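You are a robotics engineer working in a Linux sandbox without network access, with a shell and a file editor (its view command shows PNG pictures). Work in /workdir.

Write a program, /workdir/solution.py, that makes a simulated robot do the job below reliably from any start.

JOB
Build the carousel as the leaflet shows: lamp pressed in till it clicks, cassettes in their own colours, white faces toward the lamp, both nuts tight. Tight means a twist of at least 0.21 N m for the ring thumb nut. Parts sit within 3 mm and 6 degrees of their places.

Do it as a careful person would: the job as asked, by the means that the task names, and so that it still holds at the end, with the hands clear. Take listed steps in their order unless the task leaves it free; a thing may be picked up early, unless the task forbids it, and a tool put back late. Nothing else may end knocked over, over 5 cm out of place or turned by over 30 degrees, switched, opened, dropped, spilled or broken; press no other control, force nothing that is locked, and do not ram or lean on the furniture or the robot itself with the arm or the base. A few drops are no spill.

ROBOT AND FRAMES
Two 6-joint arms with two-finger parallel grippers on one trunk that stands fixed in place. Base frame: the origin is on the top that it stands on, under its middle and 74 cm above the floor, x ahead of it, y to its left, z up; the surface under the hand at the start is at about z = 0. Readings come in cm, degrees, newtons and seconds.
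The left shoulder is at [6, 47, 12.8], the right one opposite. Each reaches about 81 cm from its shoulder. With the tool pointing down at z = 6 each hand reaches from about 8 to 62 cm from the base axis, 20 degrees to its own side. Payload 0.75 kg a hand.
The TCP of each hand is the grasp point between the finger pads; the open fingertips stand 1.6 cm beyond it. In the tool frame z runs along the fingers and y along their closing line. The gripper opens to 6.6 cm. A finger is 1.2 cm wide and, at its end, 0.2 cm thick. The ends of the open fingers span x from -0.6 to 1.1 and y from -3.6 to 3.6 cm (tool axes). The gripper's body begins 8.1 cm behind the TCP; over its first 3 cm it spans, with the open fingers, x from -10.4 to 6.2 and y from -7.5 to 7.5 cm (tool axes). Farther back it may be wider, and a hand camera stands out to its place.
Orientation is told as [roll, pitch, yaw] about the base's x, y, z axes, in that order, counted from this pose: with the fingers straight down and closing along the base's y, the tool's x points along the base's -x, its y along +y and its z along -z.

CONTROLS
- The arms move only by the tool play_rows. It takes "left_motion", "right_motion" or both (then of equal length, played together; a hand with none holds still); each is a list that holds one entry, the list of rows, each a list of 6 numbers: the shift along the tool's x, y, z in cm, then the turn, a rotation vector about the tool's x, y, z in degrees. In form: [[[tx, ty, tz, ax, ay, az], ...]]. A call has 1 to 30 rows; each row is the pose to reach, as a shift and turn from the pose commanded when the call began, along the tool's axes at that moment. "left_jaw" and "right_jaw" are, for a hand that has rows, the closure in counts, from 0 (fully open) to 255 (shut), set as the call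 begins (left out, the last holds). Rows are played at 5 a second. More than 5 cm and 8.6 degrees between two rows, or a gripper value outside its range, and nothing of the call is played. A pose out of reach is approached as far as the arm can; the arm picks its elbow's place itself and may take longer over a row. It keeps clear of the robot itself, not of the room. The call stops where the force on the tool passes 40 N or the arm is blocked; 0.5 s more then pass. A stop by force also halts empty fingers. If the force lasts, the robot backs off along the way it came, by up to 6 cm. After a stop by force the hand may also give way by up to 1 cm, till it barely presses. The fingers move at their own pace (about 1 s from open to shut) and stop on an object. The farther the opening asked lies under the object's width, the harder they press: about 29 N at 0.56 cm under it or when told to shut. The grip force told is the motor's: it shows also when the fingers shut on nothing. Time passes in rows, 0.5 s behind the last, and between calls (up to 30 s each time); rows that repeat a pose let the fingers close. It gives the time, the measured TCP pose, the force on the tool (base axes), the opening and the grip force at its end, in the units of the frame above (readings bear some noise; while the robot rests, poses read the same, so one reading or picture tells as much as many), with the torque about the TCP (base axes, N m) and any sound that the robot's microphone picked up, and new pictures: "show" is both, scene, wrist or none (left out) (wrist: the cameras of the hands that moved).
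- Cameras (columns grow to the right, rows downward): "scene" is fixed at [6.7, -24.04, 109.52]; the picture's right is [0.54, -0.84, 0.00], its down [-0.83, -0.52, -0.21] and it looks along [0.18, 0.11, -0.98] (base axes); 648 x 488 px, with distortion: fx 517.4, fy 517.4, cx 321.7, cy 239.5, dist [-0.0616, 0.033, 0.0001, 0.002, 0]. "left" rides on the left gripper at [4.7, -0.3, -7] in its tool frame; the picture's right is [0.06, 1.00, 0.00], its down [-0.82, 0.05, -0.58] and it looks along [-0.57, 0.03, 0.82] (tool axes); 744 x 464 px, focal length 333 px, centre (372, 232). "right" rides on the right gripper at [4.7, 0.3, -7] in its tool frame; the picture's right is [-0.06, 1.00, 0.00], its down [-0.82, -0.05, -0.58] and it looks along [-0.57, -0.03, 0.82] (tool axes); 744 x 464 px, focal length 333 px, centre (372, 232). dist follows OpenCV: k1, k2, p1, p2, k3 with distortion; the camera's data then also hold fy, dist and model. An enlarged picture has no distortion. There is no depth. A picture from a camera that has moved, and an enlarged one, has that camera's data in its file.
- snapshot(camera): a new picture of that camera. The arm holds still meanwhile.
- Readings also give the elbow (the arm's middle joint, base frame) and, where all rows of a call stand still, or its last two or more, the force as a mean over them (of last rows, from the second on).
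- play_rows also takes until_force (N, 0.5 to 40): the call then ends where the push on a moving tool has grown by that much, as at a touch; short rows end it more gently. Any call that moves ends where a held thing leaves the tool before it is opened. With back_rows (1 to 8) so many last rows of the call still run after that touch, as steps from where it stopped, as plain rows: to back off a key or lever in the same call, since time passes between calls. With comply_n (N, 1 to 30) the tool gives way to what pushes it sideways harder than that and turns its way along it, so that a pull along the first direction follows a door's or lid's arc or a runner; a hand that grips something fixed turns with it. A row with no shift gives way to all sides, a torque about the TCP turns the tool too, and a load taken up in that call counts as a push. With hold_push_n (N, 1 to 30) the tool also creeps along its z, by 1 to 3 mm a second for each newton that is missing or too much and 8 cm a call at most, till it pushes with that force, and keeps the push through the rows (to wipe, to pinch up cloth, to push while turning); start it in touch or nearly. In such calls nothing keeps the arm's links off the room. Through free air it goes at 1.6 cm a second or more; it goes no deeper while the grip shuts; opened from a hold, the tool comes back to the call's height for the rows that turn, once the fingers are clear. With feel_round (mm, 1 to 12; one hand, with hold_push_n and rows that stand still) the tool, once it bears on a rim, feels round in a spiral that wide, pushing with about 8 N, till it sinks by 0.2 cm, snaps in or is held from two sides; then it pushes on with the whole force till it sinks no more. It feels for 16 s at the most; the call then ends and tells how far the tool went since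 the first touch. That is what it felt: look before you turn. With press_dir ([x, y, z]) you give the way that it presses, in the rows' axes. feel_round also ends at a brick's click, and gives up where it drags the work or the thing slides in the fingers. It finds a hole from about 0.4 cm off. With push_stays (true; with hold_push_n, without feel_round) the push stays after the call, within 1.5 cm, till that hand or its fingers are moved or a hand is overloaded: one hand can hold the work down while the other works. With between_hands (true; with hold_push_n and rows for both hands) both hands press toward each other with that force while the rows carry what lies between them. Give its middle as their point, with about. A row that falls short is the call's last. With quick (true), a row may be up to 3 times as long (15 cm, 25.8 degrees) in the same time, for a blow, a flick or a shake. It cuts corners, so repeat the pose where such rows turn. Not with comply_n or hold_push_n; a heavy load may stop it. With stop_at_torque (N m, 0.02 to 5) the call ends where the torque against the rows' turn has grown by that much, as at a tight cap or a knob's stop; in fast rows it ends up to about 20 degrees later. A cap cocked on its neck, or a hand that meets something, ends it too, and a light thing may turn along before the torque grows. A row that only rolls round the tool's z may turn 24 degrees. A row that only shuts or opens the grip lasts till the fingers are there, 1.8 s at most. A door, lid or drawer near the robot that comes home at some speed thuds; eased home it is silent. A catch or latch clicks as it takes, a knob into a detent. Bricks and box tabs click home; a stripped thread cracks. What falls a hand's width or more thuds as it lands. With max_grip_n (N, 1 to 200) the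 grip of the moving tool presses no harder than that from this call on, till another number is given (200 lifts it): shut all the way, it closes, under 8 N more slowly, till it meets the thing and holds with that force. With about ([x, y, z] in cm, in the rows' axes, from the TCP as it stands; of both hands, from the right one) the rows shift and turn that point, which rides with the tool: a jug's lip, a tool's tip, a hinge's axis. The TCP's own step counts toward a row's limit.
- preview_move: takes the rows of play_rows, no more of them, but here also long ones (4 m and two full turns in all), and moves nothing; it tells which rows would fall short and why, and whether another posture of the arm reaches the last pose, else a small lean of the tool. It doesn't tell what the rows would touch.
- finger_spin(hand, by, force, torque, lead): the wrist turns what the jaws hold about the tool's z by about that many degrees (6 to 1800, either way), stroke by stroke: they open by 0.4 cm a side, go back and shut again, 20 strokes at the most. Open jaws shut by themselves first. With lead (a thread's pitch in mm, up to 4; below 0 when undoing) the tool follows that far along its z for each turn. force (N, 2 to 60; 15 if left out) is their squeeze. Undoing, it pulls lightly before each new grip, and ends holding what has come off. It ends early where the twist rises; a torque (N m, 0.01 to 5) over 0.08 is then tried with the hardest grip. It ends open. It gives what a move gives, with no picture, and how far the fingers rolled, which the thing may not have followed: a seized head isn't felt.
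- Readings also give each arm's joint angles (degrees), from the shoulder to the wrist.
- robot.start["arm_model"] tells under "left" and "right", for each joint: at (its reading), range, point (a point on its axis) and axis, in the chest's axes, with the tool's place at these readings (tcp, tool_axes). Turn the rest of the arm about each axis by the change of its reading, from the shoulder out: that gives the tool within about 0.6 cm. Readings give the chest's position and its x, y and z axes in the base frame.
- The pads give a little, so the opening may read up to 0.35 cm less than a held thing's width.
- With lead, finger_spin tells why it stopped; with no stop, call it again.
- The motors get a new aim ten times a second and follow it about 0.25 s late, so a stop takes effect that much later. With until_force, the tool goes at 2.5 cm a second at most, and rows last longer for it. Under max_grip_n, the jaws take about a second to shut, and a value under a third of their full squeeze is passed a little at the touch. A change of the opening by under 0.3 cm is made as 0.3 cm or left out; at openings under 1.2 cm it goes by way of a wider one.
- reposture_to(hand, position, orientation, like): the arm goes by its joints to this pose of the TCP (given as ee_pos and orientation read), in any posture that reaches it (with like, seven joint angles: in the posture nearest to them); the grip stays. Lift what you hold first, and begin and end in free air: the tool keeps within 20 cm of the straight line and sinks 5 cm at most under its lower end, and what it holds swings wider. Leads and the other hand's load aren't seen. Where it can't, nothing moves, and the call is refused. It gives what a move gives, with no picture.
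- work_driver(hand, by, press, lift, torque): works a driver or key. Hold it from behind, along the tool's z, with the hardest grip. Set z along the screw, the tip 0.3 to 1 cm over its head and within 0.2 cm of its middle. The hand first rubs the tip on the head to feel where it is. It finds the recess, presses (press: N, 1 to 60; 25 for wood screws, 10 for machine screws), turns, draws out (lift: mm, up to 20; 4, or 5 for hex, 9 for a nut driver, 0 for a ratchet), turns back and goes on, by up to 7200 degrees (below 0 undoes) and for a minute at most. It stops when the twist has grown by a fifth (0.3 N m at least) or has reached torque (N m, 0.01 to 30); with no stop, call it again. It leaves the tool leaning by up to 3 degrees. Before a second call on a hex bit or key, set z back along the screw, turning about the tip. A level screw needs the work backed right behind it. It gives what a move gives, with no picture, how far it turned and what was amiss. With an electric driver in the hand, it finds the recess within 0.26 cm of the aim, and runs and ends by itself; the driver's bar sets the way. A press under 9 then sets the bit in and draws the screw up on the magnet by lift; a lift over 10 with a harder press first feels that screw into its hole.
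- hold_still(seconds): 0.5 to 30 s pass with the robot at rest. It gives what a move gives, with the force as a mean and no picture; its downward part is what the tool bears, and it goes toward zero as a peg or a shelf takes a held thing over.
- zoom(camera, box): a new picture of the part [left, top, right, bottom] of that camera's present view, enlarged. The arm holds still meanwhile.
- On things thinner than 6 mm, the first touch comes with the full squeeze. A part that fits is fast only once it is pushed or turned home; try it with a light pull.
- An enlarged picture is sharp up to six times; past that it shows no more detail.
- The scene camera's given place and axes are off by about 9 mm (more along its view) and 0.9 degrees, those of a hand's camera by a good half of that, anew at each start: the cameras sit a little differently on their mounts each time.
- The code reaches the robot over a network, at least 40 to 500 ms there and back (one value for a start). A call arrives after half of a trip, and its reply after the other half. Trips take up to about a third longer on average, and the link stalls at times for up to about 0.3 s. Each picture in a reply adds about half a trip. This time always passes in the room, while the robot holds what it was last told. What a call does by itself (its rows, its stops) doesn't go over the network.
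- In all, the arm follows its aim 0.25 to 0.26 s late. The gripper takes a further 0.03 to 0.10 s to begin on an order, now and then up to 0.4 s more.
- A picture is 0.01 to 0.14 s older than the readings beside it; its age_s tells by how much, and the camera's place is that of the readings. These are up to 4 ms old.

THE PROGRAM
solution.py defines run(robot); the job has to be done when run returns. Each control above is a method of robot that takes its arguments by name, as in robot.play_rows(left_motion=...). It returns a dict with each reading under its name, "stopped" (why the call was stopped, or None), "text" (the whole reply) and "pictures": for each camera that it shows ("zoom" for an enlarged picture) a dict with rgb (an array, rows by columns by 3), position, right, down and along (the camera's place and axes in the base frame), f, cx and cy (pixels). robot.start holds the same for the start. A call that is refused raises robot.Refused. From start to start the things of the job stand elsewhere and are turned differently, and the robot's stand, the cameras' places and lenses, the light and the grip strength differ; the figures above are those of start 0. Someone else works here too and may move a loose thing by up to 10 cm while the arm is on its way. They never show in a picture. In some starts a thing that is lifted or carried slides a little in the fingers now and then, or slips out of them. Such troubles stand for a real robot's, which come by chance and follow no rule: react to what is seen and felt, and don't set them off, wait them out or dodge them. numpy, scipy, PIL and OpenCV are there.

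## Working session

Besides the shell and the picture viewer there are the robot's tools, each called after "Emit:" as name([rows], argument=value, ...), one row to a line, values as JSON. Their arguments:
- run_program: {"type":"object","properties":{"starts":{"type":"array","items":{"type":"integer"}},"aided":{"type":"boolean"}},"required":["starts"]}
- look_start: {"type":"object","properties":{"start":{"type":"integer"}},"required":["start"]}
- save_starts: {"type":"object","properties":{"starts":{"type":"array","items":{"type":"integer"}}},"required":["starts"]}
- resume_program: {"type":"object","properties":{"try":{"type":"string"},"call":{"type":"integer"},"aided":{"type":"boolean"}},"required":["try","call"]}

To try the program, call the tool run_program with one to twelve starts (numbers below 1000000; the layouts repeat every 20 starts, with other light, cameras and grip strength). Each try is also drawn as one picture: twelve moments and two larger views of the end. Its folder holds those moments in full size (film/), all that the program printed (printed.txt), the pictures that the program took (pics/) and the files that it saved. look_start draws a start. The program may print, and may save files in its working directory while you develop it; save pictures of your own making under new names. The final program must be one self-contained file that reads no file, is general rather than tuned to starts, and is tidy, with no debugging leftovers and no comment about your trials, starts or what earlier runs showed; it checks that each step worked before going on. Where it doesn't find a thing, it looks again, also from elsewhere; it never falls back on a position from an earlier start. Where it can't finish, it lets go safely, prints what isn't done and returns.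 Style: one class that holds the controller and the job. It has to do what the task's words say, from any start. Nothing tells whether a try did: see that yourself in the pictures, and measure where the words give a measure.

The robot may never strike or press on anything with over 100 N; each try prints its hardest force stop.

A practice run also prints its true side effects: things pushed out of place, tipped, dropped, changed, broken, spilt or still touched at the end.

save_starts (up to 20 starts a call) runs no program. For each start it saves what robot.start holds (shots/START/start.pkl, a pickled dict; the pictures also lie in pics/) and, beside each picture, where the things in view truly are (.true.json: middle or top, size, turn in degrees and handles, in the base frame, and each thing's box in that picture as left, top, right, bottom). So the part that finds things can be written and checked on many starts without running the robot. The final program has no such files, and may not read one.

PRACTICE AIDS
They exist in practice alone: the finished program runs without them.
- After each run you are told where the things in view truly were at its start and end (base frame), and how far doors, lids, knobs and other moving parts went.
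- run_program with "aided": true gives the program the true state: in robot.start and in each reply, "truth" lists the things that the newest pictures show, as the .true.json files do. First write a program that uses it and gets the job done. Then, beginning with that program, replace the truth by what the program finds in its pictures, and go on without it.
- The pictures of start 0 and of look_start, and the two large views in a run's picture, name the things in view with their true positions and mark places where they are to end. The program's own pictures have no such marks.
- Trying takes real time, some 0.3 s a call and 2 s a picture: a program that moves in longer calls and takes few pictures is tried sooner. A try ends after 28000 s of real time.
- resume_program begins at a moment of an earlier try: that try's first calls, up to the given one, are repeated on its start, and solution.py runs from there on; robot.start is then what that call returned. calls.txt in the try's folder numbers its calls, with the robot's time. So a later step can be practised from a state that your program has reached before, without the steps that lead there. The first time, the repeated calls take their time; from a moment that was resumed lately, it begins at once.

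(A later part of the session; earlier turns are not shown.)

```bash
cd /workdir && cat dev/p1_math.py dev/p2_shape.py
```

```text
"""Build the light carousel: lamp, eight cassettes, filter sleeve, top ring and two thumb nuts.

Lengths are in cm, angles in degrees; poses are 4 x 4 matrices.
"""
from types import SimpleNamespace as Record

import cv2
import numpy as np
from scipy.optimize import least_squares
from scipy.spatial import ConvexHull
from scipy.spatial.transform import Rotation

# ---------------------------------------------------------------- poses

DOWN = np.diag([-1.0, 1.0, -1.0])


def pose(rot=np.eye(3), pos=(0, 0, 0)):
    out = np.eye(4)
    out[:3, :3], out[:3, 3] = rot, pos
    return out


def shift(x=0.0, y=0.0, z=0.0):
    return pose(pos=(x, y, z))


def rot(vector):
    return cv2.Rodrigues(np.radians(np.asarray(vector, float)))[0]


def turn(x=0.0, y=0.0, z=0.0):
    return pose(rot((x, y, z)))


def rotvec(matrix):
    return np.degrees(Rotation.from_matrix(matrix[:3, :3]).as_rotvec())


def inv(T):
    return pose(T[:3, :3].T, -T[:3, :3].T @ T[:3, 3])


def apply(T, points):
    return np.asarray(points, float) @ T[:3, :3].T + T[:3, 3]


def nudge(T, step):
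    """T shifted by step[:3] and turned about its own origin by step[3:], along the outer axes."""
    return pose(rot(step[3:]) @ T[:3, :3], T[:3, 3] + step[:3])


def gap(A, B):
    """The step that nudges pose B to pose A."""
    return np.r_[A[:3, 3] - B[:3, 3], rotvec(A[:3, :3] @ B[:3, :3].T)]


def norm(v):
    return np.linalg.norm(v, axis=-1)


def unit(v):
    return v / np.maximum(norm(v), 1e-9)[..., None]


def wrap(angle, period=360.0):
    return (angle + period / 2) % period - period / 2


def heading(v):
    return float(np.degrees(np.arctan2(v[1], v[0])))


def lean(T):
    """The angle between a pose's z and the vertical."""
    return float(np.degrees(np.arccos(np.clip(T[2, 2], -1, 1))))


def level(T):
    """The pose that stands upright on the bench under T."""
    return shift(*T[:2, 3]) @ turn(z=heading(T[:3, 0]))


def ramp(x, low, high):
    return np.clip((x - low) / (high - low), 0, 1)


def polar(radius, angle, z=0.0):
    radius, angle, z = np.broadcast_arrays(radius, np.radians(angle), z)
    return np.stack([radius * np.cos(angle), radius * np.sin(angle), z], -1)


# ---------------------------------------------------------------- models: solids, and edges to look for

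SPACING = 0.1
TINGES = {  # hue, its tolerance, and the least saturation
    "brown": (18, 11, 0.15), "purple": (268, 18, 0.2), "blue": (230, 10, 0.34), "teal": (185, 12, 0.3),
    "green": (138, 22, 0.2), "yellow": (50, 9, 0.33), "orange": (22, 10, 0.35), "red": (355, 10, 0.3),
    "brass": (40, 14, 0.3), "amber": (32, 14, 0.13)}
PLAIN = ["unknown", "metal", "grey", "white", "glass"]
STUFFS = [*PLAIN, "black", *TINGES]


def line(a, b):
    a, b = np.asarray(a, float), np.asarray(b, float)
    n = max(2, int(norm(b - a) / SPACING))
    return [("edge", a + np.outer((np.arange(n) + 0.7) / (n + 0.4), b - a), np.tile(unit(b - a), (n, 1)))]


def lines(starts, ends):
    return [part for a, b in zip(starts, ends) for part in line(a, b)]


def loop(corners):
    return lines(corners, np.roll(corners, -1, 0))


def curve(points):
    return [("edge", points, unit(np.roll(points, -1, 0) - np.roll(points, 1, 0)))]


def circle(radius, z, x=0.0):
    angles = np.linspace(0, 360, max(20, int(2 * np.pi * radius / SPACING)), endpoint=False)
    return curve(polar(radius, angles, z) + [x, 0, 0])


def rectangle(x, y, z, frame=np.eye(4)):
    return apply(frame, [[-x, -y, z], [x, -y, z], [x, y, z], [-x, y, z]])


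def hull(stuff, *corners):
    return [("hull", np.unique(ConvexHull(np.concatenate(corners)).equations.round(6), axis=0), stuff)]


def block(stuff, x, y, z0, z1, frame=np.eye(4)):
    return hull(stuff, rectangle(x, y, z0, frame), rectangle(x, y, z1, frame))


def tube(stuff, radius, z0, z1, bore=0.0, x=0.0, rims=(0, 1), sides=True):
    parts = [("tube", np.array([x, 0]), radius, bore, z0, z1, stuff)]
    for k in rims:
        parts += circle(radius, (z0, z1)[k], x)
    return parts + [("wall", np.array([x, 0]), radius, z0, z1)] * sides


def model(parts):
    kinds = {kind: [part[1:] for part in parts if part[0] == kind] for kind in ("edge", "hull", "tube", "wall")}
    points, ways = (np.concatenate(a) for a in zip(*kinds["edge"]))
    return Record(points=points, ways=ways, hulls=kinds["hull"], tubes=kinds["tube"], walls=kinds["wall"],
                  middle=(points.min(0) + points.max(0)) / 2, size=np.ptp(points, axis=0))


def outline(shape, eye):
    """Points on the edges and their directions, with the round walls' sides as seen from the eye."""
    parts = [("edge", shape.points, shape.ways)]
    for at, radius, z0, z1 in shape.walls:
        away = eye[:2] - at
        if norm(away) > 1.3 * radius:
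            for side in (-1, 1):
                p = at + polar(radius, heading(away) + side * np.degrees(np.arccos(radius / norm(away))))[:2]
                parts += line([*p, z0], [*p, z1])
    return np.concatenate([part[1] for part in parts]), np.concatenate([part[2] for part in parts])


def cast(shape, T, eye, rays):
    """How far along each ray the shape's first solid lies, and what it is made of."""
    eye, rays = apply(inv(T), eye), rays @ T[:3, :3]
    depth, made_of = np.full(len(rays), np.inf), np.zeros(len(rays), int)

    def keep(enter, leave, stuff):
        hit = (enter < leave) & (enter > 0) & (enter < depth)
        depth[hit], made_of[hit] = enter[hit], STUFFS.index(stuff)

    with np.errstate(all="ignore"):
        for planes, stuff in shape.hulls:
            rate = planes[:, :3] @ rays.T
            t = -(planes[:, :3] @ eye + planes[:, 3])[:, None] / rate
            keep(np.where(rate < 0, t, -np.inf).max(0), np.where(rate >= 0, t, np.inf).min(0), stuff)
        flat = (rays[:, :2] ** 2).sum(1)
        for at, radius, bore, z0, z1, stuff in shape.tubes:
            e = eye[:2] - at
            middle = -(rays[:, :2] @ e) / flat
            miss = e @ e / flat - middle ** 2
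            half = np.sqrt(radius ** 2 / flat - miss)
            a, b = (z0 - eye[2]) / rays[:, 2], (z1 - eye[2]) / rays[:, 2]
            enter = np.maximum(np.minimum(a, b), middle - half)
            leave = np.minimum(np.maximum(a, b), middle + half)
            if bore:
                half = np.sqrt(bore ** 2 / flat - miss)
                enter = np.where(np.abs(enter - middle) < half, middle + half, enter)
            keep(enter, leave, stuff)
    return depth, made_of


# ---------------------------------------------------------------- the carousel's parts (origins under their middles)

SLOT_ANGLES = {"brown": 144, "purple": 108, "blue": 72, "teal": 36,
               "green": -36, "yellow": -72, "orange": -108, "red": -144}
PITCH_RADIUS = 7.6
PLATE_TOP, SLOT_TOP, SOCKET_TOP, POST_TOP, STUD_TOP = 2.0, 3.97, 3.48, 12.2, 14.4


def slot(colour):
    """Where a cassette stands on the base; its white face, on its -y side, looks at the lamp."""
    return turn(z=SLOT_ANGLES[colour] - 90) @ shift(0, PITCH_RADIUS, PLATE_TOP)


def base_model():
    parts = tube("grey", 10.09, 0.47, 1.76, sides=False) + circle(9.9, PLATE_TOP)
    for colour in SLOT_ANGLES:
        F, top = slot(colour), SLOT_TOP - PLATE_TOP
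        for side in (-1, 1):
            parts += block(colour, 1.945, 0.146, 0, top - 0.1, F @ shift(y=0.79 * side))
            parts += block(colour, 0.152, 0.937, 0, top - 0.1, F @ shift(x=1.793 * side))
        foot, rim = rectangle(1.945, 0.937, 0, F), rectangle(1.945, 0.937, top, F)
        parts += loop(foot) + loop(rim) + lines(foot, rim)
        parts += loop(rectangle(1.641, 0.644, 0, F)) + loop(rectangle(1.641, 0.644, 1.66, F))
    parts += tube("black", 2.873, PLATE_TOP, 2.77, bore=2.41, sides=False) + circle(2.41, PLATE_TOP)
    parts += tube("white", 1.335, PLATE_TOP, 3.34, bore=0.73, rims=(1,)) + circle(0.73, SOCKET_TOP)
    for x in (-PITCH_RADIUS, PITCH_RADIUS):
        foot, top = (polar(0.752, np.arange(6) * 60, z) + [x, 0, 0] for z in (PLATE_TOP, 12.05))
        parts += tube("metal", 0.64, PLATE_TOP, 12.05, x=x, rims=(), sides=False) + lines(foot, top) + loop(top)
        parts += tube("metal", 0.39, 12.05, 14.25, x=x, rims=()) + circle(0.3, 14.35, x)
    return model(parts)


def cassette_model(colour):
    foot, low, top = rectangle(1.48, 0.48, 0), rectangle(1.6, 0.6, 0.2), rectangle(1.6, 0.6, 10)
    parts = hull(colour, foot, low, top) + loop(foot) + loop(top) + lines(low, top)
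    for stuff, x, y, z0, z1 in (("white", 1.46, -0.61, 2.3, 9.61), (colour, 1.05, -0.62, 2.9, 5.2),
                                (colour, 1.05, -0.62, 6.7, 9.0), ("black", 0.4, 0.61, 4.5, 7.5)):
        parts += block(stuff, x, 0.05, z0, z1, shift(y=y - 0.05 * np.sign(y)))
        parts += loop(np.array([[-x, y, z0], [x, y, z0], [x, y, z1], [-x, y, z1]]))
    return model(parts)


def lamp_model():
    parts = tube("brass", 0.575, 0.18, 1.3, rims=(0,)) + tube("white", 0.94, 1.4, 2.43) + tube("white", 0.94, 8.04, 9.8)
    return model(parts + circle(0.4, 0) + tube("brass", 0.51, 9.9, 10.12, rims=(1,)) + circle(0.43, 10.2))


def sleeve_model():
    return model(tube("black", 2.3, 0, 1.05, bore=1.9) + tube("black", 2.3, 10.2, 11.15, bore=1.9) + circle(1.9, 11.2)
                 + tube("glass", 2.19, 1.05, 10.2, bore=1.9, rims=()))


def ring_model():
    parts = tube("metal", 8.7, 0, 0.8, bore=6.58, sides=False) + circle(6.58, 0) + circle(6.58, 0.8)
    parts += tube("metal", 2.857, 0, 2.4, bore=2.466) + circle(2.466, 0) + circle(2.466, 2.0) + circle(2.72, 2.4)
    for side in (-1, 1):
        F = shift(x=4.7 * side)
        parts += block("metal", 1.9, 0.57, 0, 0.78, F) + circle(0.48, 0.8, PITCH_RADIUS * side)
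        parts += line([8.79 * side, -1.1, 0.8], [8.79 * side, 1.1, 0.8])
        for y in (-0.57, 0.57):
            parts += lines(*(apply(F, [[x, y, 0], [x, y, 0.78]]) for x in (-1.8, 1.7)))
    return model(parts)


def nut_model():
    angles = np.arange(60) * 6.0 + 3
    radii = 1.42 + 0.16 * np.cos(np.radians(5 * angles))
    low, high = polar(radii, angles, 0.52), polar(radii, angles, 1.5)
    parts = curve(low) + curve(high) + curve(polar(radii - 0.16, angles, 1.64))
    for k in range(5):
        lobe = np.arange(-4, 4) + 12 * k
        parts += hull("white", low[lobe], high[lobe], [[0, 0, 0.52], [0, 0, 1.5]])
    parts += tube("white", 1.26, 0.52, 1.64, rims=(), sides=False) + tube("brass", 1.05, 0, 0.3, rims=(0,))
    return model(parts + tube("brass", 0.55, 1.5, 1.7, rims=(1,), sides=False) + circle(0.36, 1.68))


def finger_corners(width, side):
    """In the tool's frame: a fingertip's four corners, then the finger's far inner and near outer edges higher up."""
    corners = np.array([[0.797, 0.219, 1.615], [0.797, -0.01, 1.62], [-0.182, -0.01, 1.62], [-0.182, 0.219, 1.615],
                        [-2.015, 0.514, -3.5], [1.464, 1.543, -1.5]])
    return (corners + [0, width / 2, 0]) * [1, side, 1]


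def fingers_model(width):
    parts = []
    for side in (-1, 1):
        c = finger_corners(width, side)
        parts += hull("black", c) + lines(c[[1, 1, 2, 0]], c[[0, 2, 4, 5]])
    return model(parts)
```

```bash
cd /workdir && cat dev/p3_vision.py dev/p4_arm.py
```

```text
# ---------------------------------------------------------------- pictures

def camera_pose(picture):
    """The camera's pose as the picture tells it: x right, y down, z along the view."""
    axes = np.c_[picture["right"], picture["down"], picture["along"]]
    return pose(Rotation.from_matrix(axes).as_matrix(), picture["position"])


def make_view(picture):
    rgb = np.ascontiguousarray(picture["rgb"])
    f, centre = picture["f"], np.array([picture["cx"], picture["cy"]]) - 0.5
    if picture.get("dist") is not None:
        given, plain = ([[f, 0, centre[0]], [0, fy, centre[1]], [0, 0, 1]] for fy in (picture.get("fy", f), f))
        rgb = cv2.undistort(rgb, np.array(given), np.array(picture["dist"], float), None, np.array(plain))
    return Record(rgb=rgb, f=f, centre=centre, size=np.array(rgb.shape[1::-1]),
                  pose=camera_pose(picture), tint=np.ones(3), hidden=np.zeros(rgb.shape[:2], np.uint8), maps={})


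def project(view, points):
    local = apply(inv(view.pose), points)
    return view.f * local[..., :2] / np.maximum(local[..., 2:], 0.1) + view.centre


def rays(view, pixels):
    flat = (np.asarray(pixels, float) - view.centre) / view.f
    return unit(np.concatenate([flat, np.ones_like(flat[..., :1])], -1)) @ view.pose[:3, :3].T


def pick(image, pixels):
    index = np.clip(np.rint(pixels), 0, np.array(image.shape[1::-1]) - 1).astype(int)
    return image[index[..., 1], index[..., 0]]


def sample(image, pixels):
    pixels = pixels.astype(np.float32)
    return cv2.remap(image, pixels[..., 0], pixels[..., 1], cv2.INTER_LINEAR, borderMode=cv2.BORDER_REPLICATE)


def shows(view, pixels, margin=1):
    return ((pixels >= margin) & (pixels <= view.size - 1 - margin)).all(-1) & (pick(view.hidden, pixels) == 0)


def hide(view, pixels, margin=3):
    corners = cv2.convexHull(np.clip(pixels, -5000, 5000).round().astype(np.int32))
    cv2.fillConvexPoly(view.hidden, corners, 1)
    cv2.polylines(view.hidden, [corners], True, 1, 2 * margin + 1)


def hide_fingers(view, tool, width):
    for side in (-1, 1):
        pixels = project(view, apply(tool, finger_corners(width, side)))
        inner = pixels[4] + (pixels[4] - pixels[2])
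        hide(view, np.r_[pixels, [inner]])
        hide(view, np.array([pixels[5], inner, pixels[5] + [900 * side, -30], inner + [900 * side, 0]]))


def likeness(view, stuff, faded=False):
    """For each pixel, from 0 to 1, how much it looks like that stuff, or like it with a sheen that fades it."""
    name = "faded " * (faded and stuff in TINGES) + stuff
    if name not in view.maps:
        rgb = view.rgb.astype(np.float32)
        if stuff == "edge":
            like = ramp(norm(cv2.morphologyEx(np.sqrt(rgb + 8), cv2.MORPH_GRADIENT, np.ones((3, 3)))), 1, 3)
        else:
            smooth = cv2.GaussianBlur(rgb, (0, 0), 0.8) / np.float32(255 * view.tint)
            like = colour_likeness(stuff, *cv2.split(cv2.cvtColor(smooth, cv2.COLOR_RGB2HSV)), faded)
        view.maps[name] = np.rint(255 * like).astype(np.uint8)
    return view.maps[name] * np.float32(1 / 255)


def colour_likeness(stuff, hue, sat, val, faded):
    if stuff == "black":
        return ramp(val, 0.45, 0.28)
    if stuff == "glass":
        return ramp(val, 0.15, 0.3)
    if stuff == "white":
        return ramp(sat, 0.30, 0.18) * ramp(val, 0.25, 0.40)
    if stuff in ("grey", "metal"):
        return ramp(sat, 0.35, 0.20) if stuff == "grey" else ramp(sat, 0.6, 0.4)
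    centre, width, palest = TINGES[stuff]
    tinged = ramp(np.abs(wrap(hue - centre)), 1.6 * width, width) * ramp(val, 0.05, 0.10)
    like = tinged * ramp(sat, palest, palest + 0.15)
    if stuff in ("brown", "orange"):
        vivid = ramp(sat + 0.6 * val, 0.76, 0.94)
        like *= 0.15 + 0.85 * (vivid if stuff == "orange" else 1 - vivid)
    if faded:
        like = np.maximum(like, 0.7 * tinged * ramp(sat, palest / 4, palest / 2))
    return np.maximum(like, 0.4 * ramp(val, 0.30, 0.20)) if stuff == "brown" else like


# ---------------------------------------------------------------- laying a model on the pictures' edges

def visible_edges(view, shape, T, others=(), most=900, aside=1.5):
    """A model's edge points that the view should show, and what lies on either side of each."""
    eye = view.pose[:3, 3]
    points, ways = outline(shape, apply(inv(T), eye))
    world = apply(T, points)
    pixels, far = project(view, world), norm(world - eye)
    along = project(view, world + 0.01 * ways @ T[:3, :3].T) - pixels
    covered = np.cumsum(np.minimum(norm(along) * SPACING / 0.01, 2)) // 2
    keep = np.flatnonzero(shows(view, pixels, 3) & (np.diff(covered, prepend=0) > 0))
    keep = keep[np.linspace(0, len(keep) - 1, min(2 * most, len(keep))).astype(int)]
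    keep = keep[cast(shape, T, eye, unit(world[keep] - eye))[0] > far[keep] - 0.12]
    across = unit(along[keep])[:, ::-1] * [-1, 1]
    beside = rays(view, np.concatenate([pixels[keep] + side * across for side in (-aside, aside)]))
    depth, made_of = cast(shape, T, eye, beside)
    clear = np.ones(len(keep), bool)
    for other, place in others:
        nearer = cast(other, place, eye, beside)[0]
        clear &= (nearer.reshape(2, -1) > far[keep] - 0.1).all(0)
        made_of[nearer < depth] = 0
    return Record(view=view, points=points[keep[clear]], pixels=pixels[keep[clear]], across=across[clear],
                  stuffs=made_of.reshape(2, -1)[:, clear])


def scan(edges, reach):
    """Note the picture's edges across each model point, and how well their colours suit it."""
    view, pad = edges.view, 3
    steps = np.arange(-reach - pad, reach + pad + 1)
    track = edges.pixels[:, None] + steps[:, None] * edges.across[:, None]
    along = edges.across[:, None, ::-1] * [1, -1]
    rgb = view.rgb.astype(np.float32)
    colours = np.sqrt(sum(sample(rgb, track + k * along) for k in (-2, -1, 0, 1, 2)) / 5 + 8)
    slope = norm(colours[:, 2:] - colours[:, :-2])
    before, here, after = slope[:, 1:-3], slope[:, 2:-2], slope[:, 3:-1]
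    fraction = (after - before) / np.maximum(4 * here - 2 * (before + after), 1e-6)
    edges.offsets = steps[pad:-pad] + np.clip(fraction, -0.5, 0.5)
    edges.strength = np.where((here >= before) & (here > after), here ** 2 / (here ** 2 + 0.8 ** 2) + 0.04 * here, 0)
    edges.strength *= shows(view, track[:, pad:-pad])
    far, near = (np.s_[:, :-2 * pad], np.s_[:, 2 * pad:]), (np.s_[:, 1:-5], np.s_[:, 5:-1])
    for k in (0, 1):
        for index in set(edges.stuffs[k]) - {0}:
            rows = edges.stuffs[k] == index
            like = sample(likeness(view, STUFFS[index], True), track[rows])
            edges.strength[rows] *= 0.03 + np.maximum(like[far[k]], like[near[k]])
            if index >= len(PLAIN):
                like = sample(likeness(view, STUFFS[index]), track[rows])
                border = (edges.stuffs[1 - k][rows] != index)[:, None]
                edges.strength[rows] *= np.where(border, 1 - 0.8 * like[far[1 - k]], 1)


def match(edges, T, blur):
    """How far each point lies from its edge (pixels), how sure that is, and how it changes as T is nudged."""
    view, arm = edges.view, edges.points @ T[:3, :3].T
    local = apply(inv(view.pose), arm + T[:3, 3])
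    moved = ((project(view, arm + T[:3, 3]) - edges.pixels) * edges.across).sum(1)
    apart = edges.offsets - moved[:, None]
    odds = edges.strength * np.exp(-0.5 * (apart / blur) ** 2)
    total = odds.sum(1)
    grad = np.c_[edges.across, -(edges.across * local[:, :2]).sum(1) / local[:, 2]] * view.f / local[:, 2:]
    grad = grad @ view.pose[:3, :3].T
    return (odds * apart).sum(1) / (total + 1e-9), total / (total + 0.15), np.c_[grad, np.radians(np.cross(arm, grad))]


def fit(view, shape, start, spread, reach=12, others=(), about=None):
    """The pose that lays a model on the view's edges, and the share of its edges that were found.

    It is sought within `reach` pixels of `start`; `spread` is how far it may shift and turn in the frame `about`.
    """
    T, about = start, shift(*start[:3, 3]) if about is None else about
    lever = np.kron(np.eye(2), about[:3, :3].T)
    lever[:3, 3:] = about[:3, :3].T @ np.radians(np.cross(np.eye(3), about[:3, 3] - start[:3, 3])).T
    prior = lever.T @ np.diag(1 / np.asarray(spread, float) ** 2) @ lever
    blurs = [0.9, 0.9]
    while blurs[0] < reach / 2.2:
        blurs.insert(0, blurs[0] * 1.8)
    for blur in blurs:
        edges = visible_edges(view, shape, T, others, 900 if blur < 2 else 450)
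        if len(edges.points) <= 8:
            return Record(pose=start, share=0.0)
        scan(edges, int(3 * blur + 2))
        for _ in range(5):
            miss, sure, slope = match(edges, T, blur)
            weight = sure / (1.5 * blur) ** 2
            info = slope.T @ (slope * weight[:, None]) + prior
            T = nudge(T, np.linalg.solve(info, slope.T @ (weight * miss) + prior @ gap(start, T)))
    return Record(pose=T, share=float(np.mean(sure * (np.abs(miss) < 1.2))))


def best_of(*fits):
    return max(fits, key=lambda found: found.share)


def refit(view, shape, start, spread, reach, others=(), about=None):
    """Fit a model that has most likely stayed put: it is sought farther off only if that fits clearly better."""
    best = None
    for pixels in (3, 7, 14, 28, 50):
        if pixels <= reach and (best is None or best.share < 0.8):
            found = fit(view, shape, start, spread, pixels, others, about)
            best = found if best is None or found.share > best.share + 0.04 else best
    return best


def surface(view, shape, T):
    """Pixels all over a model, with what it is made of there and how high that lies."""
    corners, eye = project(view, apply(T, shape.points)), view.pose[:3, 3]
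    pixels = np.stack(np.meshgrid(*np.linspace(corners.min(0), corners.max(0), 40).T), -1).reshape(-1, 2)
    depth, made_of = cast(shape, T, eye, rays(view, pixels))
    hit = shows(view, pixels) & (made_of > 0)
    return pixels[hit], made_of[hit], eye[2] + depth[hit] * rays(view, pixels[hit])[:, 2]


def coloured(view, shape, T, stuff):
    """How much of what should be this stuff looks like it, judged on the well lit top where that shows."""
    pixels, made_of, heights = surface(view, shape, T)
    own = made_of == STUFFS.index(stuff)
    top = own & (heights > apply(T, shape.points)[:, 2].max() - 0.1)
    return float(pick(likeness(view, stuff), pixels[top if top.sum() > 12 else own]).mean()) if own.any() else 0.0


def sweep(view, shape, poses, shifts):
    """How well the model's borders suit the view, for each pose and each shift of it."""
    score = np.zeros((len(poses), len(shifts)))
    for i, T in enumerate(poses):
        aside = max(1.5, 0.25 * view.f / norm(apply(T, shape.middle) - view.pose[:3, 3]))
        edges = visible_edges(view, shape, T, (), 120, aside)
        border = edges.stuffs[0] != edges.stuffs[1]
        if border.sum() < 8:
            continue
        world, stuffs = apply(T, edges.points[border]), edges.stuffs[:, border]
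        pixels = project(view, world + shifts[:, None])
        sides = [pixels + side * edges.across[border] for side in (-aside, aside)]
        suit = ramp(norm(np.sqrt(pick(view.rgb, sides[0]) + 8.0) - np.sqrt(pick(view.rgb, sides[1]) + 8.0)), 0.3, 2.0)
        for k in (0, 1):
            for index in set(stuffs[k]) - {0}:
                rows, like = stuffs[k] == index, likeness(view, STUFFS[index])
                suit[:, rows] *= pick(like, sides[k][:, rows])
                if index >= len(PLAIN):
                    suit[:, rows] *= 1 - 0.8 * pick(like, sides[1 - k][:, rows])
        seen = shows(view, pixels)
        score[i] = (suit * seen).sum(1) / (seen.sum(1) + 20)
    return score


def grid(reach, step):
    ticks = np.arange(-round(reach / step), round(reach / step) + 1) * step
    return np.array([[x, y, 0.0] for x in ticks for y in ticks])


def vote(views, cells, probes, turns=np.eye(3)[None]):
    """How well the views suit a thing at each cell, for each turn. A probe is a stuff, points round the cell, a weight."""
    total, count = np.zeros((2, len(turns), len(cells)))
    for view in views:
        inside = np.flatnonzero(shows(view, project(view, cells + [0, 0, probes[0][1][0, 2]])))
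        if not len(inside):
            continue
        spread = 1 + 2 * round(0.4 * view.f / np.median(norm(cells[inside] - view.pose[:3, 3])))
        for stuff, points, weight in probes:
            like = likeness(view, stuff)
            if weight > 0:
                like = cv2.dilate(like, np.ones((spread, spread)))
            for k, turned in enumerate(turns):
                pixels = project(view, cells[inside, None] + points @ turned.T)
                seen = shows(view, pixels)
                total[k, inside] += weight * (pick(like, pixels) * seen).mean(1)
                count[k, inside] += max(weight, 0) * seen.mean(1)
    return total / (count + 0.5)


def peaks(cells, score, count, apart):
    """The indices of the best cells that lie well apart."""
    score, best = score.copy(), []
    while len(best) < count and score.max() > 0.05:
        best.append(score.argmax())
        score[norm(cells - cells[best[-1]]) < apart] = 0
    return best


# ---------------------------------------------------------------- the arms' kinematics

JOINTS = [0, 1, 3, 4, 5, 6]
WRIST_REACH = 58.5
FINGERTIP = np.array([0, 0, 1.6])
STIFFNESS = np.array([200, 225, 450, 100, 140, 26])  # N m per radian


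def make_arm(name, start):
    """`q` are the joints as read, `aim` as commanded; `offsets` and `mount` turn readings into true poses."""
    chain, chest = start["arm_model"][name], pose(np.transpose(start["chest axes"]), start["chest position"])
    points = apply(chest, np.array(chain["point"])[JOINTS])
    home = chest @ pose(Rotation.from_matrix(np.transpose(chain["tool_axes"])).as_matrix(), chain["tcp"])
    return Record(name=name, side=np.sign(points[1, 1]), shoulder=points[1], points=points, home=home,
                  axes=unit(np.array(chain["axis"], float)[JOINTS]) @ chest[:3, :3].T,
                  zero=np.array(chain["at"], float)[JOINTS], limits=np.array(chain["range"], float)[JOINTS],
                  wrist=apply(inv(home), points[4]), offsets=np.zeros(6), mount=None, told_mount=None, tint=np.ones(3),
                  q=None, aim=None, width=None, force=None, load=None, grip=None)


def forward(arm, q):
    """The tool's pose, how each joint nudges it (per degree), and the joints' places."""
    T, axes, points = np.eye(4), [], []
    for axis, point, angle in zip(arm.axes, arm.points, q - arm.zero):
        axes.append(T[:3, :3] @ axis)
        points.append(apply(T, point))
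        R = rot(axis * angle)
        T = T @ pose(R, point - R @ point)
    T, axes, points = T @ arm.home, np.array(axes), np.array(points)
    return T, np.c_[np.radians(np.cross(axes, T[:3, 3] - points)), axes].T, points


def tool_pose(arm, q=None):
    """Where the tool truly is at these readings."""
    return forward(arm, (arm.q if q is None else q) + arm.offsets)[0]


def solve(arm, T, seed=None):
    """The joint readings that truly put the tool at T, with the elbow up and the wrist bent down; None if there are none."""
    wrist = apply(T, arm.wrist) - arm.shoulder
    if norm(wrist) > WRIST_REACH + 1.7:
        return None
    if seed is None:
        waist = arm.zero[0] + wrap(heading(wrist) - heading(arm.points[4] - arm.shoulder)) * arm.axes[0, 2]
        seed = np.array([waist, 0, 90, 0, 90, 0])
        now, slope, _ = forward(arm, seed)
        seed[5] = rotvec(inv(now) @ T)[2] * np.sign(slope[3:, 5] @ now[:3, 2])
    q = seed + arm.offsets
    for _ in range(40):
        now, slope, _ = forward(arm, q)
        miss = gap(T, now)
        if norm(miss) < 0.003:
            q -= arm.offsets
            q[5] = wrap(q[5])
            return q if (q > arm.limits[:, 0] + 3).all() and (q < arm.limits[:, 1] - 3).all() else None
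        step = np.linalg.solve(slope.T @ slope + 1e-4 * np.eye(6), slope.T @ miss)
        q += step * min(1, 25 / np.abs(step).max())
    return None


def stretch(arm, T):
    """By how much a tool pose lies beyond the arm's easy reach."""
    return norm(apply(T, arm.wrist) - arm.shoulder) - WRIST_REACH


def within_reach(arm, T, pivot, beyond=0.0):
    """T, leant toward the shoulder about a pivot (in the tool's frame) as little as the arm needs."""
    point = apply(T, pivot)
    axis = unit(np.cross(point - arm.shoulder, [0, 0, 1]))
    for angle in np.arange(0, 70, 0.5):
        leant = shift(*point) @ turn(*axis * angle) @ shift(*-point) @ T
        if stretch(arm, leant) <= beyond:
            break
    return leant


def lowest(arm):
    """The point of the hand or its load that hangs lowest, in the tool's frame."""
    return FINGERTIP if arm.load is None else arm.grip[:3, 3]


def slack(arm, q):
    """The middle and the half width of the band within which each joint's command leaves it at rest."""
    T, _, points = forward(arm, q)
    out = norm((points[4] - arm.shoulder)[:2])
    droop = 0.55 * T[:3, 2] @ unit((points[4] - arm.shoulder) * [1, 1, 0])
    return (np.array([0, -0.045 * (out - 13), -0.4, 0, -0.05 - droop, 0]),
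            np.array([0.14, 0.38 + 0.014 * out, 0.45, 0.16, 0.27, 0.15]))


def strain(arm, force, point):
    """How far the joints' commands must lie beyond the joints for a force (N) at a point in the tool's frame."""
    T, slope, _ = forward(arm, arm.q + arm.offsets)
    torques = slope.T @ np.r_[np.degrees(force), np.cross(T[:3, :3] @ point, force)] / 100
    return np.degrees(torques / STIFFNESS)


def refine(arm, q, told):
    """Joint readings, sharpened by the tool pose that is read with them."""
    now, slope, _ = forward(arm, q)
    weights = np.array([100, 100, 100, 10, 10, 10.0])
    return q + np.linalg.solve(slope.T @ (slope * weights[:, None]) + np.eye(6), slope.T @ (weights * gap(told, now)))


def hand_pose(position, facing, pitch=0.0):
    """The tool pointing down with its camera looking along the heading `facing`, then pitched that way."""
    return pose(rot((0, 0, facing)) @ rot((0, -pitch, 0)) @ DOWN, position)


def spaced(arm, aims):
    """The commands after the first, with more put between them where a row would be too long."""
    poses, out = [forward(arm, aim)[0] for aim in aims], []
    for a, b, A, B in zip(aims, aims[1:], poses, poses[1:]):
        step = gap(B, A)
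        out += list(np.linspace(a, b, 2 + int(max(norm(step[:3]) / 4.6, norm(step[3:]) / 8.3)))[1:])
    return out
```

```bash
cd /workdir && cat dev/p5_things.py
```

```text
# ---------------------------------------------------------------- the things: how each is found, held and placed

OPEN = 6.61
FLOOR, CLEAR_HEIGHT, MAST_RADIUS = 0.3, 16.0, 6.0
LEAFLET = Record(x=51.0, y=-21.0, half_width=38.0, top=29.0)  # the room that is left to the leaflet behind the trays
TABLE = np.array([[x, y, 0] for x in np.arange(8, 55, 0.6) for y in np.arange(-74, 38, 0.6)])
DETOUR = 4.0  # the drawback of setting a thing down on the way
NUT_HOLD = 2.05  # how high above its foot a nut is held
STROKE = 144.0  # the wrist's roll to either side in turning a nut
TIGHT = 0.28  # N m; the slow stroke that stops at this twist ends about a third above it
BASE_SHOTS = {"right": ((0, 0, 32), (-90, 0, 32), (-45, 20, 32), (45, 20, 32), (100, 0, 32)),
              "left": ((0, 25, 38), (-50, 10, 36), (50, 10, 36))}  # facing, pitch, distance
LOOKOUTS = {"right": ((25, 30, -60), (0, 24, 0), (-25, 30, 60)),
            "left": ((25, 28, 20), (55, 42, 35), (72, 40, -40))}  # azimuth and distance from the shoulder, facing
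Trouble = RuntimeError


def round_about(radius, z, count=8):
    return polar(radius, np.arange(count) * 360 / count, z)


def upright(*heights):
    return np.array([[0, 0, z] for z in heights])


def grasps_from_above(height, facings, pitches=(0,), leans=(0,), slides=(0,)):
    """Tool poses in a thing's frame, each with its drawback."""
    return [(shift(slide, 0, height) @ hand_pose((0, 0, 0), facing, pitch) @ turn(x=side),
             abs(pitch) / 8 + abs(side) + abs(slide)) for facing in facings for pitch in pitches for side in leans for slide in slides]


def make_thing(name, shape, **facts):
    """A part of the carousel: what is known of its kind, and what has been learnt about this one."""
    kind = dict(
        colour=None,  # the stuff by which it is told from others
        probes=(),  # what the pictures should show, and not show, round its axis
        floor=FLOOR,  # the height of its foot when it stands on the bench
        yaws=(0,),  # the turns about its axis that look different
        wobble=0.5,  # how far it may lean when it stands
        round_sided=True,
        grasps=(),  # tool poses in its frame, each with its drawback
        waists=(),  # where along its axis it is held when it has tumbled
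        width=0.0, spare=0.0,  # what the fingers hold, and how much wider they open
        goals=(), entry=0.0, leeway=0.12,  # its places on the base, the height at which it meets them, how exactly
        detours=0)  # how reluctantly it is set down on the way
    learnt = dict(pose=None, tumbled=False, seat=None, view=None, failed=[], not_at=[])
    return Record(name=name, shape=shape, **{**kind, **facts}, **learnt)


def make_cassette(colour):
    probes = [(colour, upright(9.7), 1), (colour, upright(1.5, 3.7, 5.7, 7.5), 0.8), (colour, round_about(2.9, 9.7), -1)]
    return make_thing(colour + " cassette", cassette_model(colour), colour=colour, probes=probes, yaws=range(0, 360, 15),
                      grasps=grasps_from_above(9.2, (0, 180), (0, -12, 12, -24, 24), (0, -4, 4), (0, -0.6, 0.6)),
                      waists=(8, 6.5, 5), width=1.2, spare=1.3, round_sided=False, goals=[slot(colour)], entry=SLOT_TOP)


def make_lamp():
    probes = [("brass", upright(10), 1), ("white", upright(8.7, 1.9), 0.5), ("brass", round_about(1.3, 9.6), -1),
              ("brass", upright(0.7), 0.3)]
    return make_thing("lamp", lamp_model(), colour="brass", probes=probes, floor=0.6,
                      grasps=grasps_from_above(9.6, range(0, 360, 15), range(0, 41, 4)), waists=(9,), width=1.85, spare=1.75,
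                      goals=[turn(z=yaw) @ shift(z=2.2) for yaw in range(0, 360, 15)], entry=SOCKET_TOP, detours=2)


def make_sleeve():
    probes = [("black", round_about(2.15, 10.9), 1), ("amber", upright(3.2, 5.2, 7.2), 0.8),
              ("black", round_about(3.2, 10.7), -0.7)]
    return make_thing("filter sleeve", sleeve_model(), probes=probes,
                      grasps=grasps_from_above(11, range(0, 360, 15), range(0, 31, 6)), waists=(10.2,), width=4.6, spare=1.6,
                      goals=[turn(z=yaw) @ shift(z=PLATE_TOP) for yaw in range(0, 360, 15)], entry=2.77)


def make_ring():
    probes = [("edge", round_about(radius, z, 16), 1) for radius, z in ((8.7, 0.8), (6.58, 0.8), (2.8, 2.4))]
    probes += [("edge", round_about(7.65, 0.8, 16), -1.5), ("edge", round_about(4.7, 0.8), -0.5)]
    return make_thing("top ring", ring_model(), probes=probes, floor=0.9, yaws=range(0, 180, 10), wobble=5,
                      grasps=grasps_from_above(2.65, (90, 270), (0, -10, 10)), width=5.7, spare=1.0,
                      goals=[turn(z=yaw) @ shift(z=POST_TOP) for yaw in (0, 180)], entry=STUD_TOP, leeway=0.06)


def make_nut(name, side):
    probes = [("brass", upright(1.7), 1), ("white", round_about(1.0, 1.7), 0.5), ("brass", round_about(1.1, 1.7), -1.5)]
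    goals = [shift(PITCH_RADIUS * side, 0, POST_TOP + 0.96) @ turn(z=yaw) for yaw in range(0, 360, 15)]
    return make_thing(name, nut_model(), colour="brass", probes=probes, yaws=range(0, 72, 12),
                      grasps=grasps_from_above(NUT_HOLD, range(0, 360, 18), (0, 10, 20, 30)), waists=(1.1,), width=2.95,
                      spare=1.3, goals=goals, entry=STUD_TOP, leeway=0.06)


def grasps_for(thing, place):
    """The grasps for a thing at a place. One that has tumbled is taken at a slant that helps to stand it up."""
    floor, upward = apply(place, thing.shape.points)[:, 2].min(), heading(place[2])
    if lean(place) < 12 or not thing.waists:
        return thing.grasps
    grasps = [(grasp, cost + lean(place) / 8) for grasp, cost in thing.grasps if lean(place) < 40 and grasp[2, 3] > 5]
    for waist in thing.waists:
        for slant in np.unique(np.maximum(0, lean(place) - np.array([42, 32, 20, 0]))):
            for facing, pitch in ((upward + 180, slant), (upward, -slant)):
                facing = facing if thing.round_sided else 90 * round(facing / 90)
                T = place @ hand_pose((0, 0, waist), facing, pitch) @ shift(-0.3, 0, -0.8)
                T[2, 3] += max(0, floor + 0.3 - apply(T, FINGERTIP + [[-0.3, 0, 0], [0.9, 0, 0]])[:, 2].min())
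                grasps.append((inv(place) @ T, max(slant, lean(place) - slant) / 10 + (thing.waists[0] - waist) / 5))
    return grasps


def span(thing, grasp):
    """How wide a thing is between the fingers."""
    return thing.width if thing.round_sided or abs(grasp[1, 1]) > 0.7 else thing.shape.size[0]


def gape(thing, grasp):
    return min(OPEN, span(thing, grasp) + thing.spare)


def spread_of(thing, tumbled):
    """How far a thing may shift and turn from where it is thought to rest."""
    tilt = 6 if tumbled else thing.wobble
    return [1, 1, 0.3 + tilt / 8, tilt, tilt, 6]


def same_way(thing, T):
    """Of the poses that look like T, the one nearest to the thing's last known pose."""
    period = 1 if len(thing.yaws) == 1 else thing.yaws[-1] + thing.yaws[1]
    turned = heading((inv(thing.pose) @ T)[:3, 0])
    return T @ turn(z=wrap(turned, period) - turned)


def best_sweeps(view, shape, poses, shifts, count):
    """The most promising poses, each at its best shift."""
    score = sweep(view, shape, poses, shifts)
    return [shift(*shifts[score[i].argmax()]) @ poses[i] for i in np.argsort(-score.max(1))[:count]]


def tinged(view, thing, T):
    """From 0 to 1, how well a thing at T shows the colour that tells it from others."""
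    if thing.colour is None:
        return 1.0
    return float(ramp(coloured(view, thing.shape, T, thing.colour), *(0.15, 0.5) if thing.round_sided else (0.45, 0.75)))


def recognise(view, thing, place, tumbled, reach, guesses=()):
    """Fit a thing, turned any way about its axis, within `reach` cm of a place."""
    best, spread, middle = Record(share=-1.0), spread_of(thing, tumbled), shift(*thing.shape.middle)
    about = shift(*(place @ middle if tumbled else place)[:3, 3])
    pixels = (0.8 if tumbled else 0.45) * view.f / norm((place @ middle)[:3, 3] - view.pose[:3, 3])
    ends = [place] + [place @ middle @ turn(y=180) @ inv(middle)] * (lean(place) > 60)
    starts = [best_sweeps(view, thing.shape, [end @ turn(z=yaw) for yaw in thing.yaws], grid(reach, 0.3), 4) for end in ends]
    for start in [*guesses, *(start for pair in zip(*starts) for start in pair)]:
        found = fit(view, thing.shape, start, spread, pixels, about=about)
        if not thing.round_sided and facing_margin(view, thing, found.pose) < 0:
            found = fit(view, thing.shape, found.pose @ turn(z=180), spread, 3, about=about)
        found.share *= tinged(view, thing, found.pose)
        best = found if found.share > best.share + 0.03 else best
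        if best.share > 0.75 and not tumbled:
            break
    best.tumbled = tumbled
    return best


def facing_margin(view, thing, T):
    """By how much the view favours a cassette's white face being where T has it, not on the other side."""
    white, votes = likeness(view, "white") * (1 - likeness(view, thing.colour)), []
    for sign, yaw in ((1, 0), (-1, 180)):
        pixels, made_of, _ = surface(view, thing.shape, T @ turn(z=yaw))
        votes += list(sign * (2 * pick(white, pixels[made_of == STUFFS.index("white")]) - 1))
    return float(sum(votes) / (len(votes) + 15))


def standing_places(thing, views, cells):
    """Where a thing most likely stands, of the cells."""
    cells = cells + [0, 0, thing.floor]
    return [shift(*cell) for cell in cells[peaks(cells, vote(views, cells, thing.probes)[0], 4, 2.5)]]


def tumbled_places(thing, views, cells):
    """Where a thing most likely rests over the cells in any other way: first its top is sought, then its axis."""
    if not thing.waists:
        return []
    top = thing.probes[0][1].mean(0)
    probes = [(stuff, points - top, weight) for stuff, points, weight in thing.probes]
    tops = np.concatenate([cells + [0, 0, z] for z in np.arange(0.9, top[2] + 2.5, 0.6)])
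    for spot, count in (([(probes[0][0], upright(0), 1)], 20000), ([(probes[0][0], upright(0), 1), probes[2]], 700)):
        tops = tops[np.argsort(-vote(views, tops, spot)[0])[:count]]
    turns = np.array([rot((0, 0, way)) @ rot((0, tilt, 0)) for tilt in range(10, 111, 10)
                      for way in np.arange(0, 360, 10 / np.sin(np.radians(tilt)))])
    score = vote(views, tops, probes, turns) - 0.1 * np.sin(2 * np.arccos(turns[:, 2, 2:])) ** 2
    score[tops[:, 2] < top[2] * turns[:, 2, 2:] - 0.5] = 0
    return [pose(turns[score[:, i].argmax()], tops[i]) @ shift(*-top) for i in peaks(tops, score.max(0), 6, 1.5)]


def support(thing, views, T):
    """How well the views agree on a thing's pose; spots where it wasn't found before count less."""
    shares = [refit(view, thing.shape, T, [0.5] * 3 + [0.05] * 3, 14).share * tinged(view, thing, T) for view in views]
    misses = sum(norm(apply(T, thing.shape.middle) - spot) < 2.5 for spot in thing.not_at)
    return sum(max(0, share - 0.3) for share in shares) / 2 ** misses


def find(thing, views, cells):
    """The best fit of a thing on any of the cells, or None."""
    best, best_support = None, 0.15
    for tumbled, places in ((False, standing_places), (True, tumbled_places)):
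        for place in places(thing, views, cells):
            box = apply(place, thing.shape.points[::7])
            worth = [shows(view, project(view, box)).mean() ** 3 * view.f / norm(box[0] - view.pose[:3, 3]) for view in views]
            clearest = [views[i] for i in np.argsort(worth)[::-1][:3] if worth[i] > 1]
            for found in (recognise(view, thing, place, tumbled, 1.2) for view in clearest):
                agreement = support(thing, clearest, found.pose) - 0.1 * tumbled if found.share > 0.3 else 0
                if agreement > best_support:
                    best, best_support = found, agreement
            if best_support > (1.25 if tumbled else 0.6):
                return best
    return best


def find_base(view, shape, cells):
    """The base's fit at one of the cells, found by the colours of its slots."""
    probes = [(colour, apply(slot(colour), [[-1.2, 0, 1.2], [1.2, 0, 1.2]]), 1 / 8) for colour in SLOT_ANGLES]
    yaws = np.arange(0, 360, 10)
    scores = vote([view], cells, probes, [rot((0, 0, yaw)) for yaw in yaws])
    best = Record(pose=None, share=0.0)
    for index in peaks(cells, scores.max(0), 3, 4):
        near = [shift(*cells[index]) @ turn(z=yaws[scores[:, index].argmax()] + more) for more in (-8, -4, 0, 4, 8)]
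        best = best_of(best, fit(view, shape, best_sweeps(view, shape, near, grid(1.5, 0.3), 1)[0], [2, 2, 2, 4, 4, 6], 14))
        if best.share > 0.5:
            break
    return best


def gripper_points(opening):
    """Points all over the fingers and the underside of the gripper, in the tool's frame."""
    fingers = [[x, side * (opening / 2 + y), z] for side in (-1, 1) for z, y, back, front in
               ((1.6, 0.25, -0.3, 0.9), (0.6, 0.65, -0.7, 1.1), (-0.5, 1.1, -1.1, 1.3), (-1.5, 1.55, -1.5, 1.5), (-4.5, 2.5, -2.7, 2.7))
               for x in (back, (back + front) / 2, front)]
    rail = [[x, y, -8.1] for x in (-2.2, 2.2) for y in np.linspace(-7.5, 7.5, 9)]
    housings = [[x, y * side, z] for x, y, z in ((5.2, 1.2, -6), (6.2, 1.2, -7.2), (-6, 2.8, -8.1), (-10.4, 2.8, -9.3))
                for side in (-1, 0, 1)]
    return np.r_[fingers, rail, housings, round_about(3.5, -14), round_about(3.5, -20)]


def fixtures(points):
    """How far the points stay from the leaflet, and how far from the mast between the arms."""
    x, y, z = points.T
    beside = np.maximum(np.abs(y - LEAFLET.y) - LEAFLET.half_width, z - LEAFLET.top)
    return np.maximum(LEAFLET.x - x + z / 2, 2 * beside).min(), (np.hypot(x, y) + np.minimum(z, 15) / 5).min() - MAST_RADIUS


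def kept_clear(arm, T):
    """T, drawn back or pushed forward if the hand or its load would come near the leaflet or the mast."""
    points = gripper_points(arm.width)
    if arm.load is not None:
        points = np.r_[points, apply(arm.grip, arm.load.shape.points)]
    leaflet, mast = fixtures(apply(T, points))
    return shift(x=max(0, 2 - mast) - max(0, 3 - leaflet)) @ T


def raised(arm, T):
    """T, lifted above everything on the bench."""
    pivot = lowest(arm)
    return within_reach(arm, kept_clear(arm, shift(z=max(0, CLEAR_HEIGHT - apply(T, pivot)[2])) @ T), pivot)


def clutter(view, thing, grasp):
    """The share of the place where the fingers come down that is crossed by other things' edges."""
    points = np.stack(np.meshgrid(np.arange(-0.6, 1.2, 0.2), span(thing, grasp) / 2 + np.arange(0.15, 1.5, 0.15), (1.6, 0.9, 0.2)), -1)
    points = apply(thing.pose @ grasp, np.concatenate([points, points * [1, -1, 1]]).reshape(-1, 3))
    own = Record(hidden=np.zeros_like(view.hidden))
    hide(own, project(view, apply(thing.pose, thing.shape.points)))
    pixels = project(view, points)
    return float(np.mean(pick(likeness(view, "edge"), pixels) * shows(view, pixels) * (pick(own.hidden, pixels) == 0)))


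def distance_to(thing, T, points):
    """How far the nearest of the points lies outside the thing's bounds."""
    local, half = apply(inv(T), points) - thing.shape.middle, thing.shape.size / 2
    if thing.round_sided:
        local, half = np.c_[norm(local[:, :2]), local[:, 2]], half[1:]
    beyond = np.abs(local) - half
    return float((norm(np.maximum(beyond, 0)) + np.minimum(beyond.max(1), 0)).min())
```

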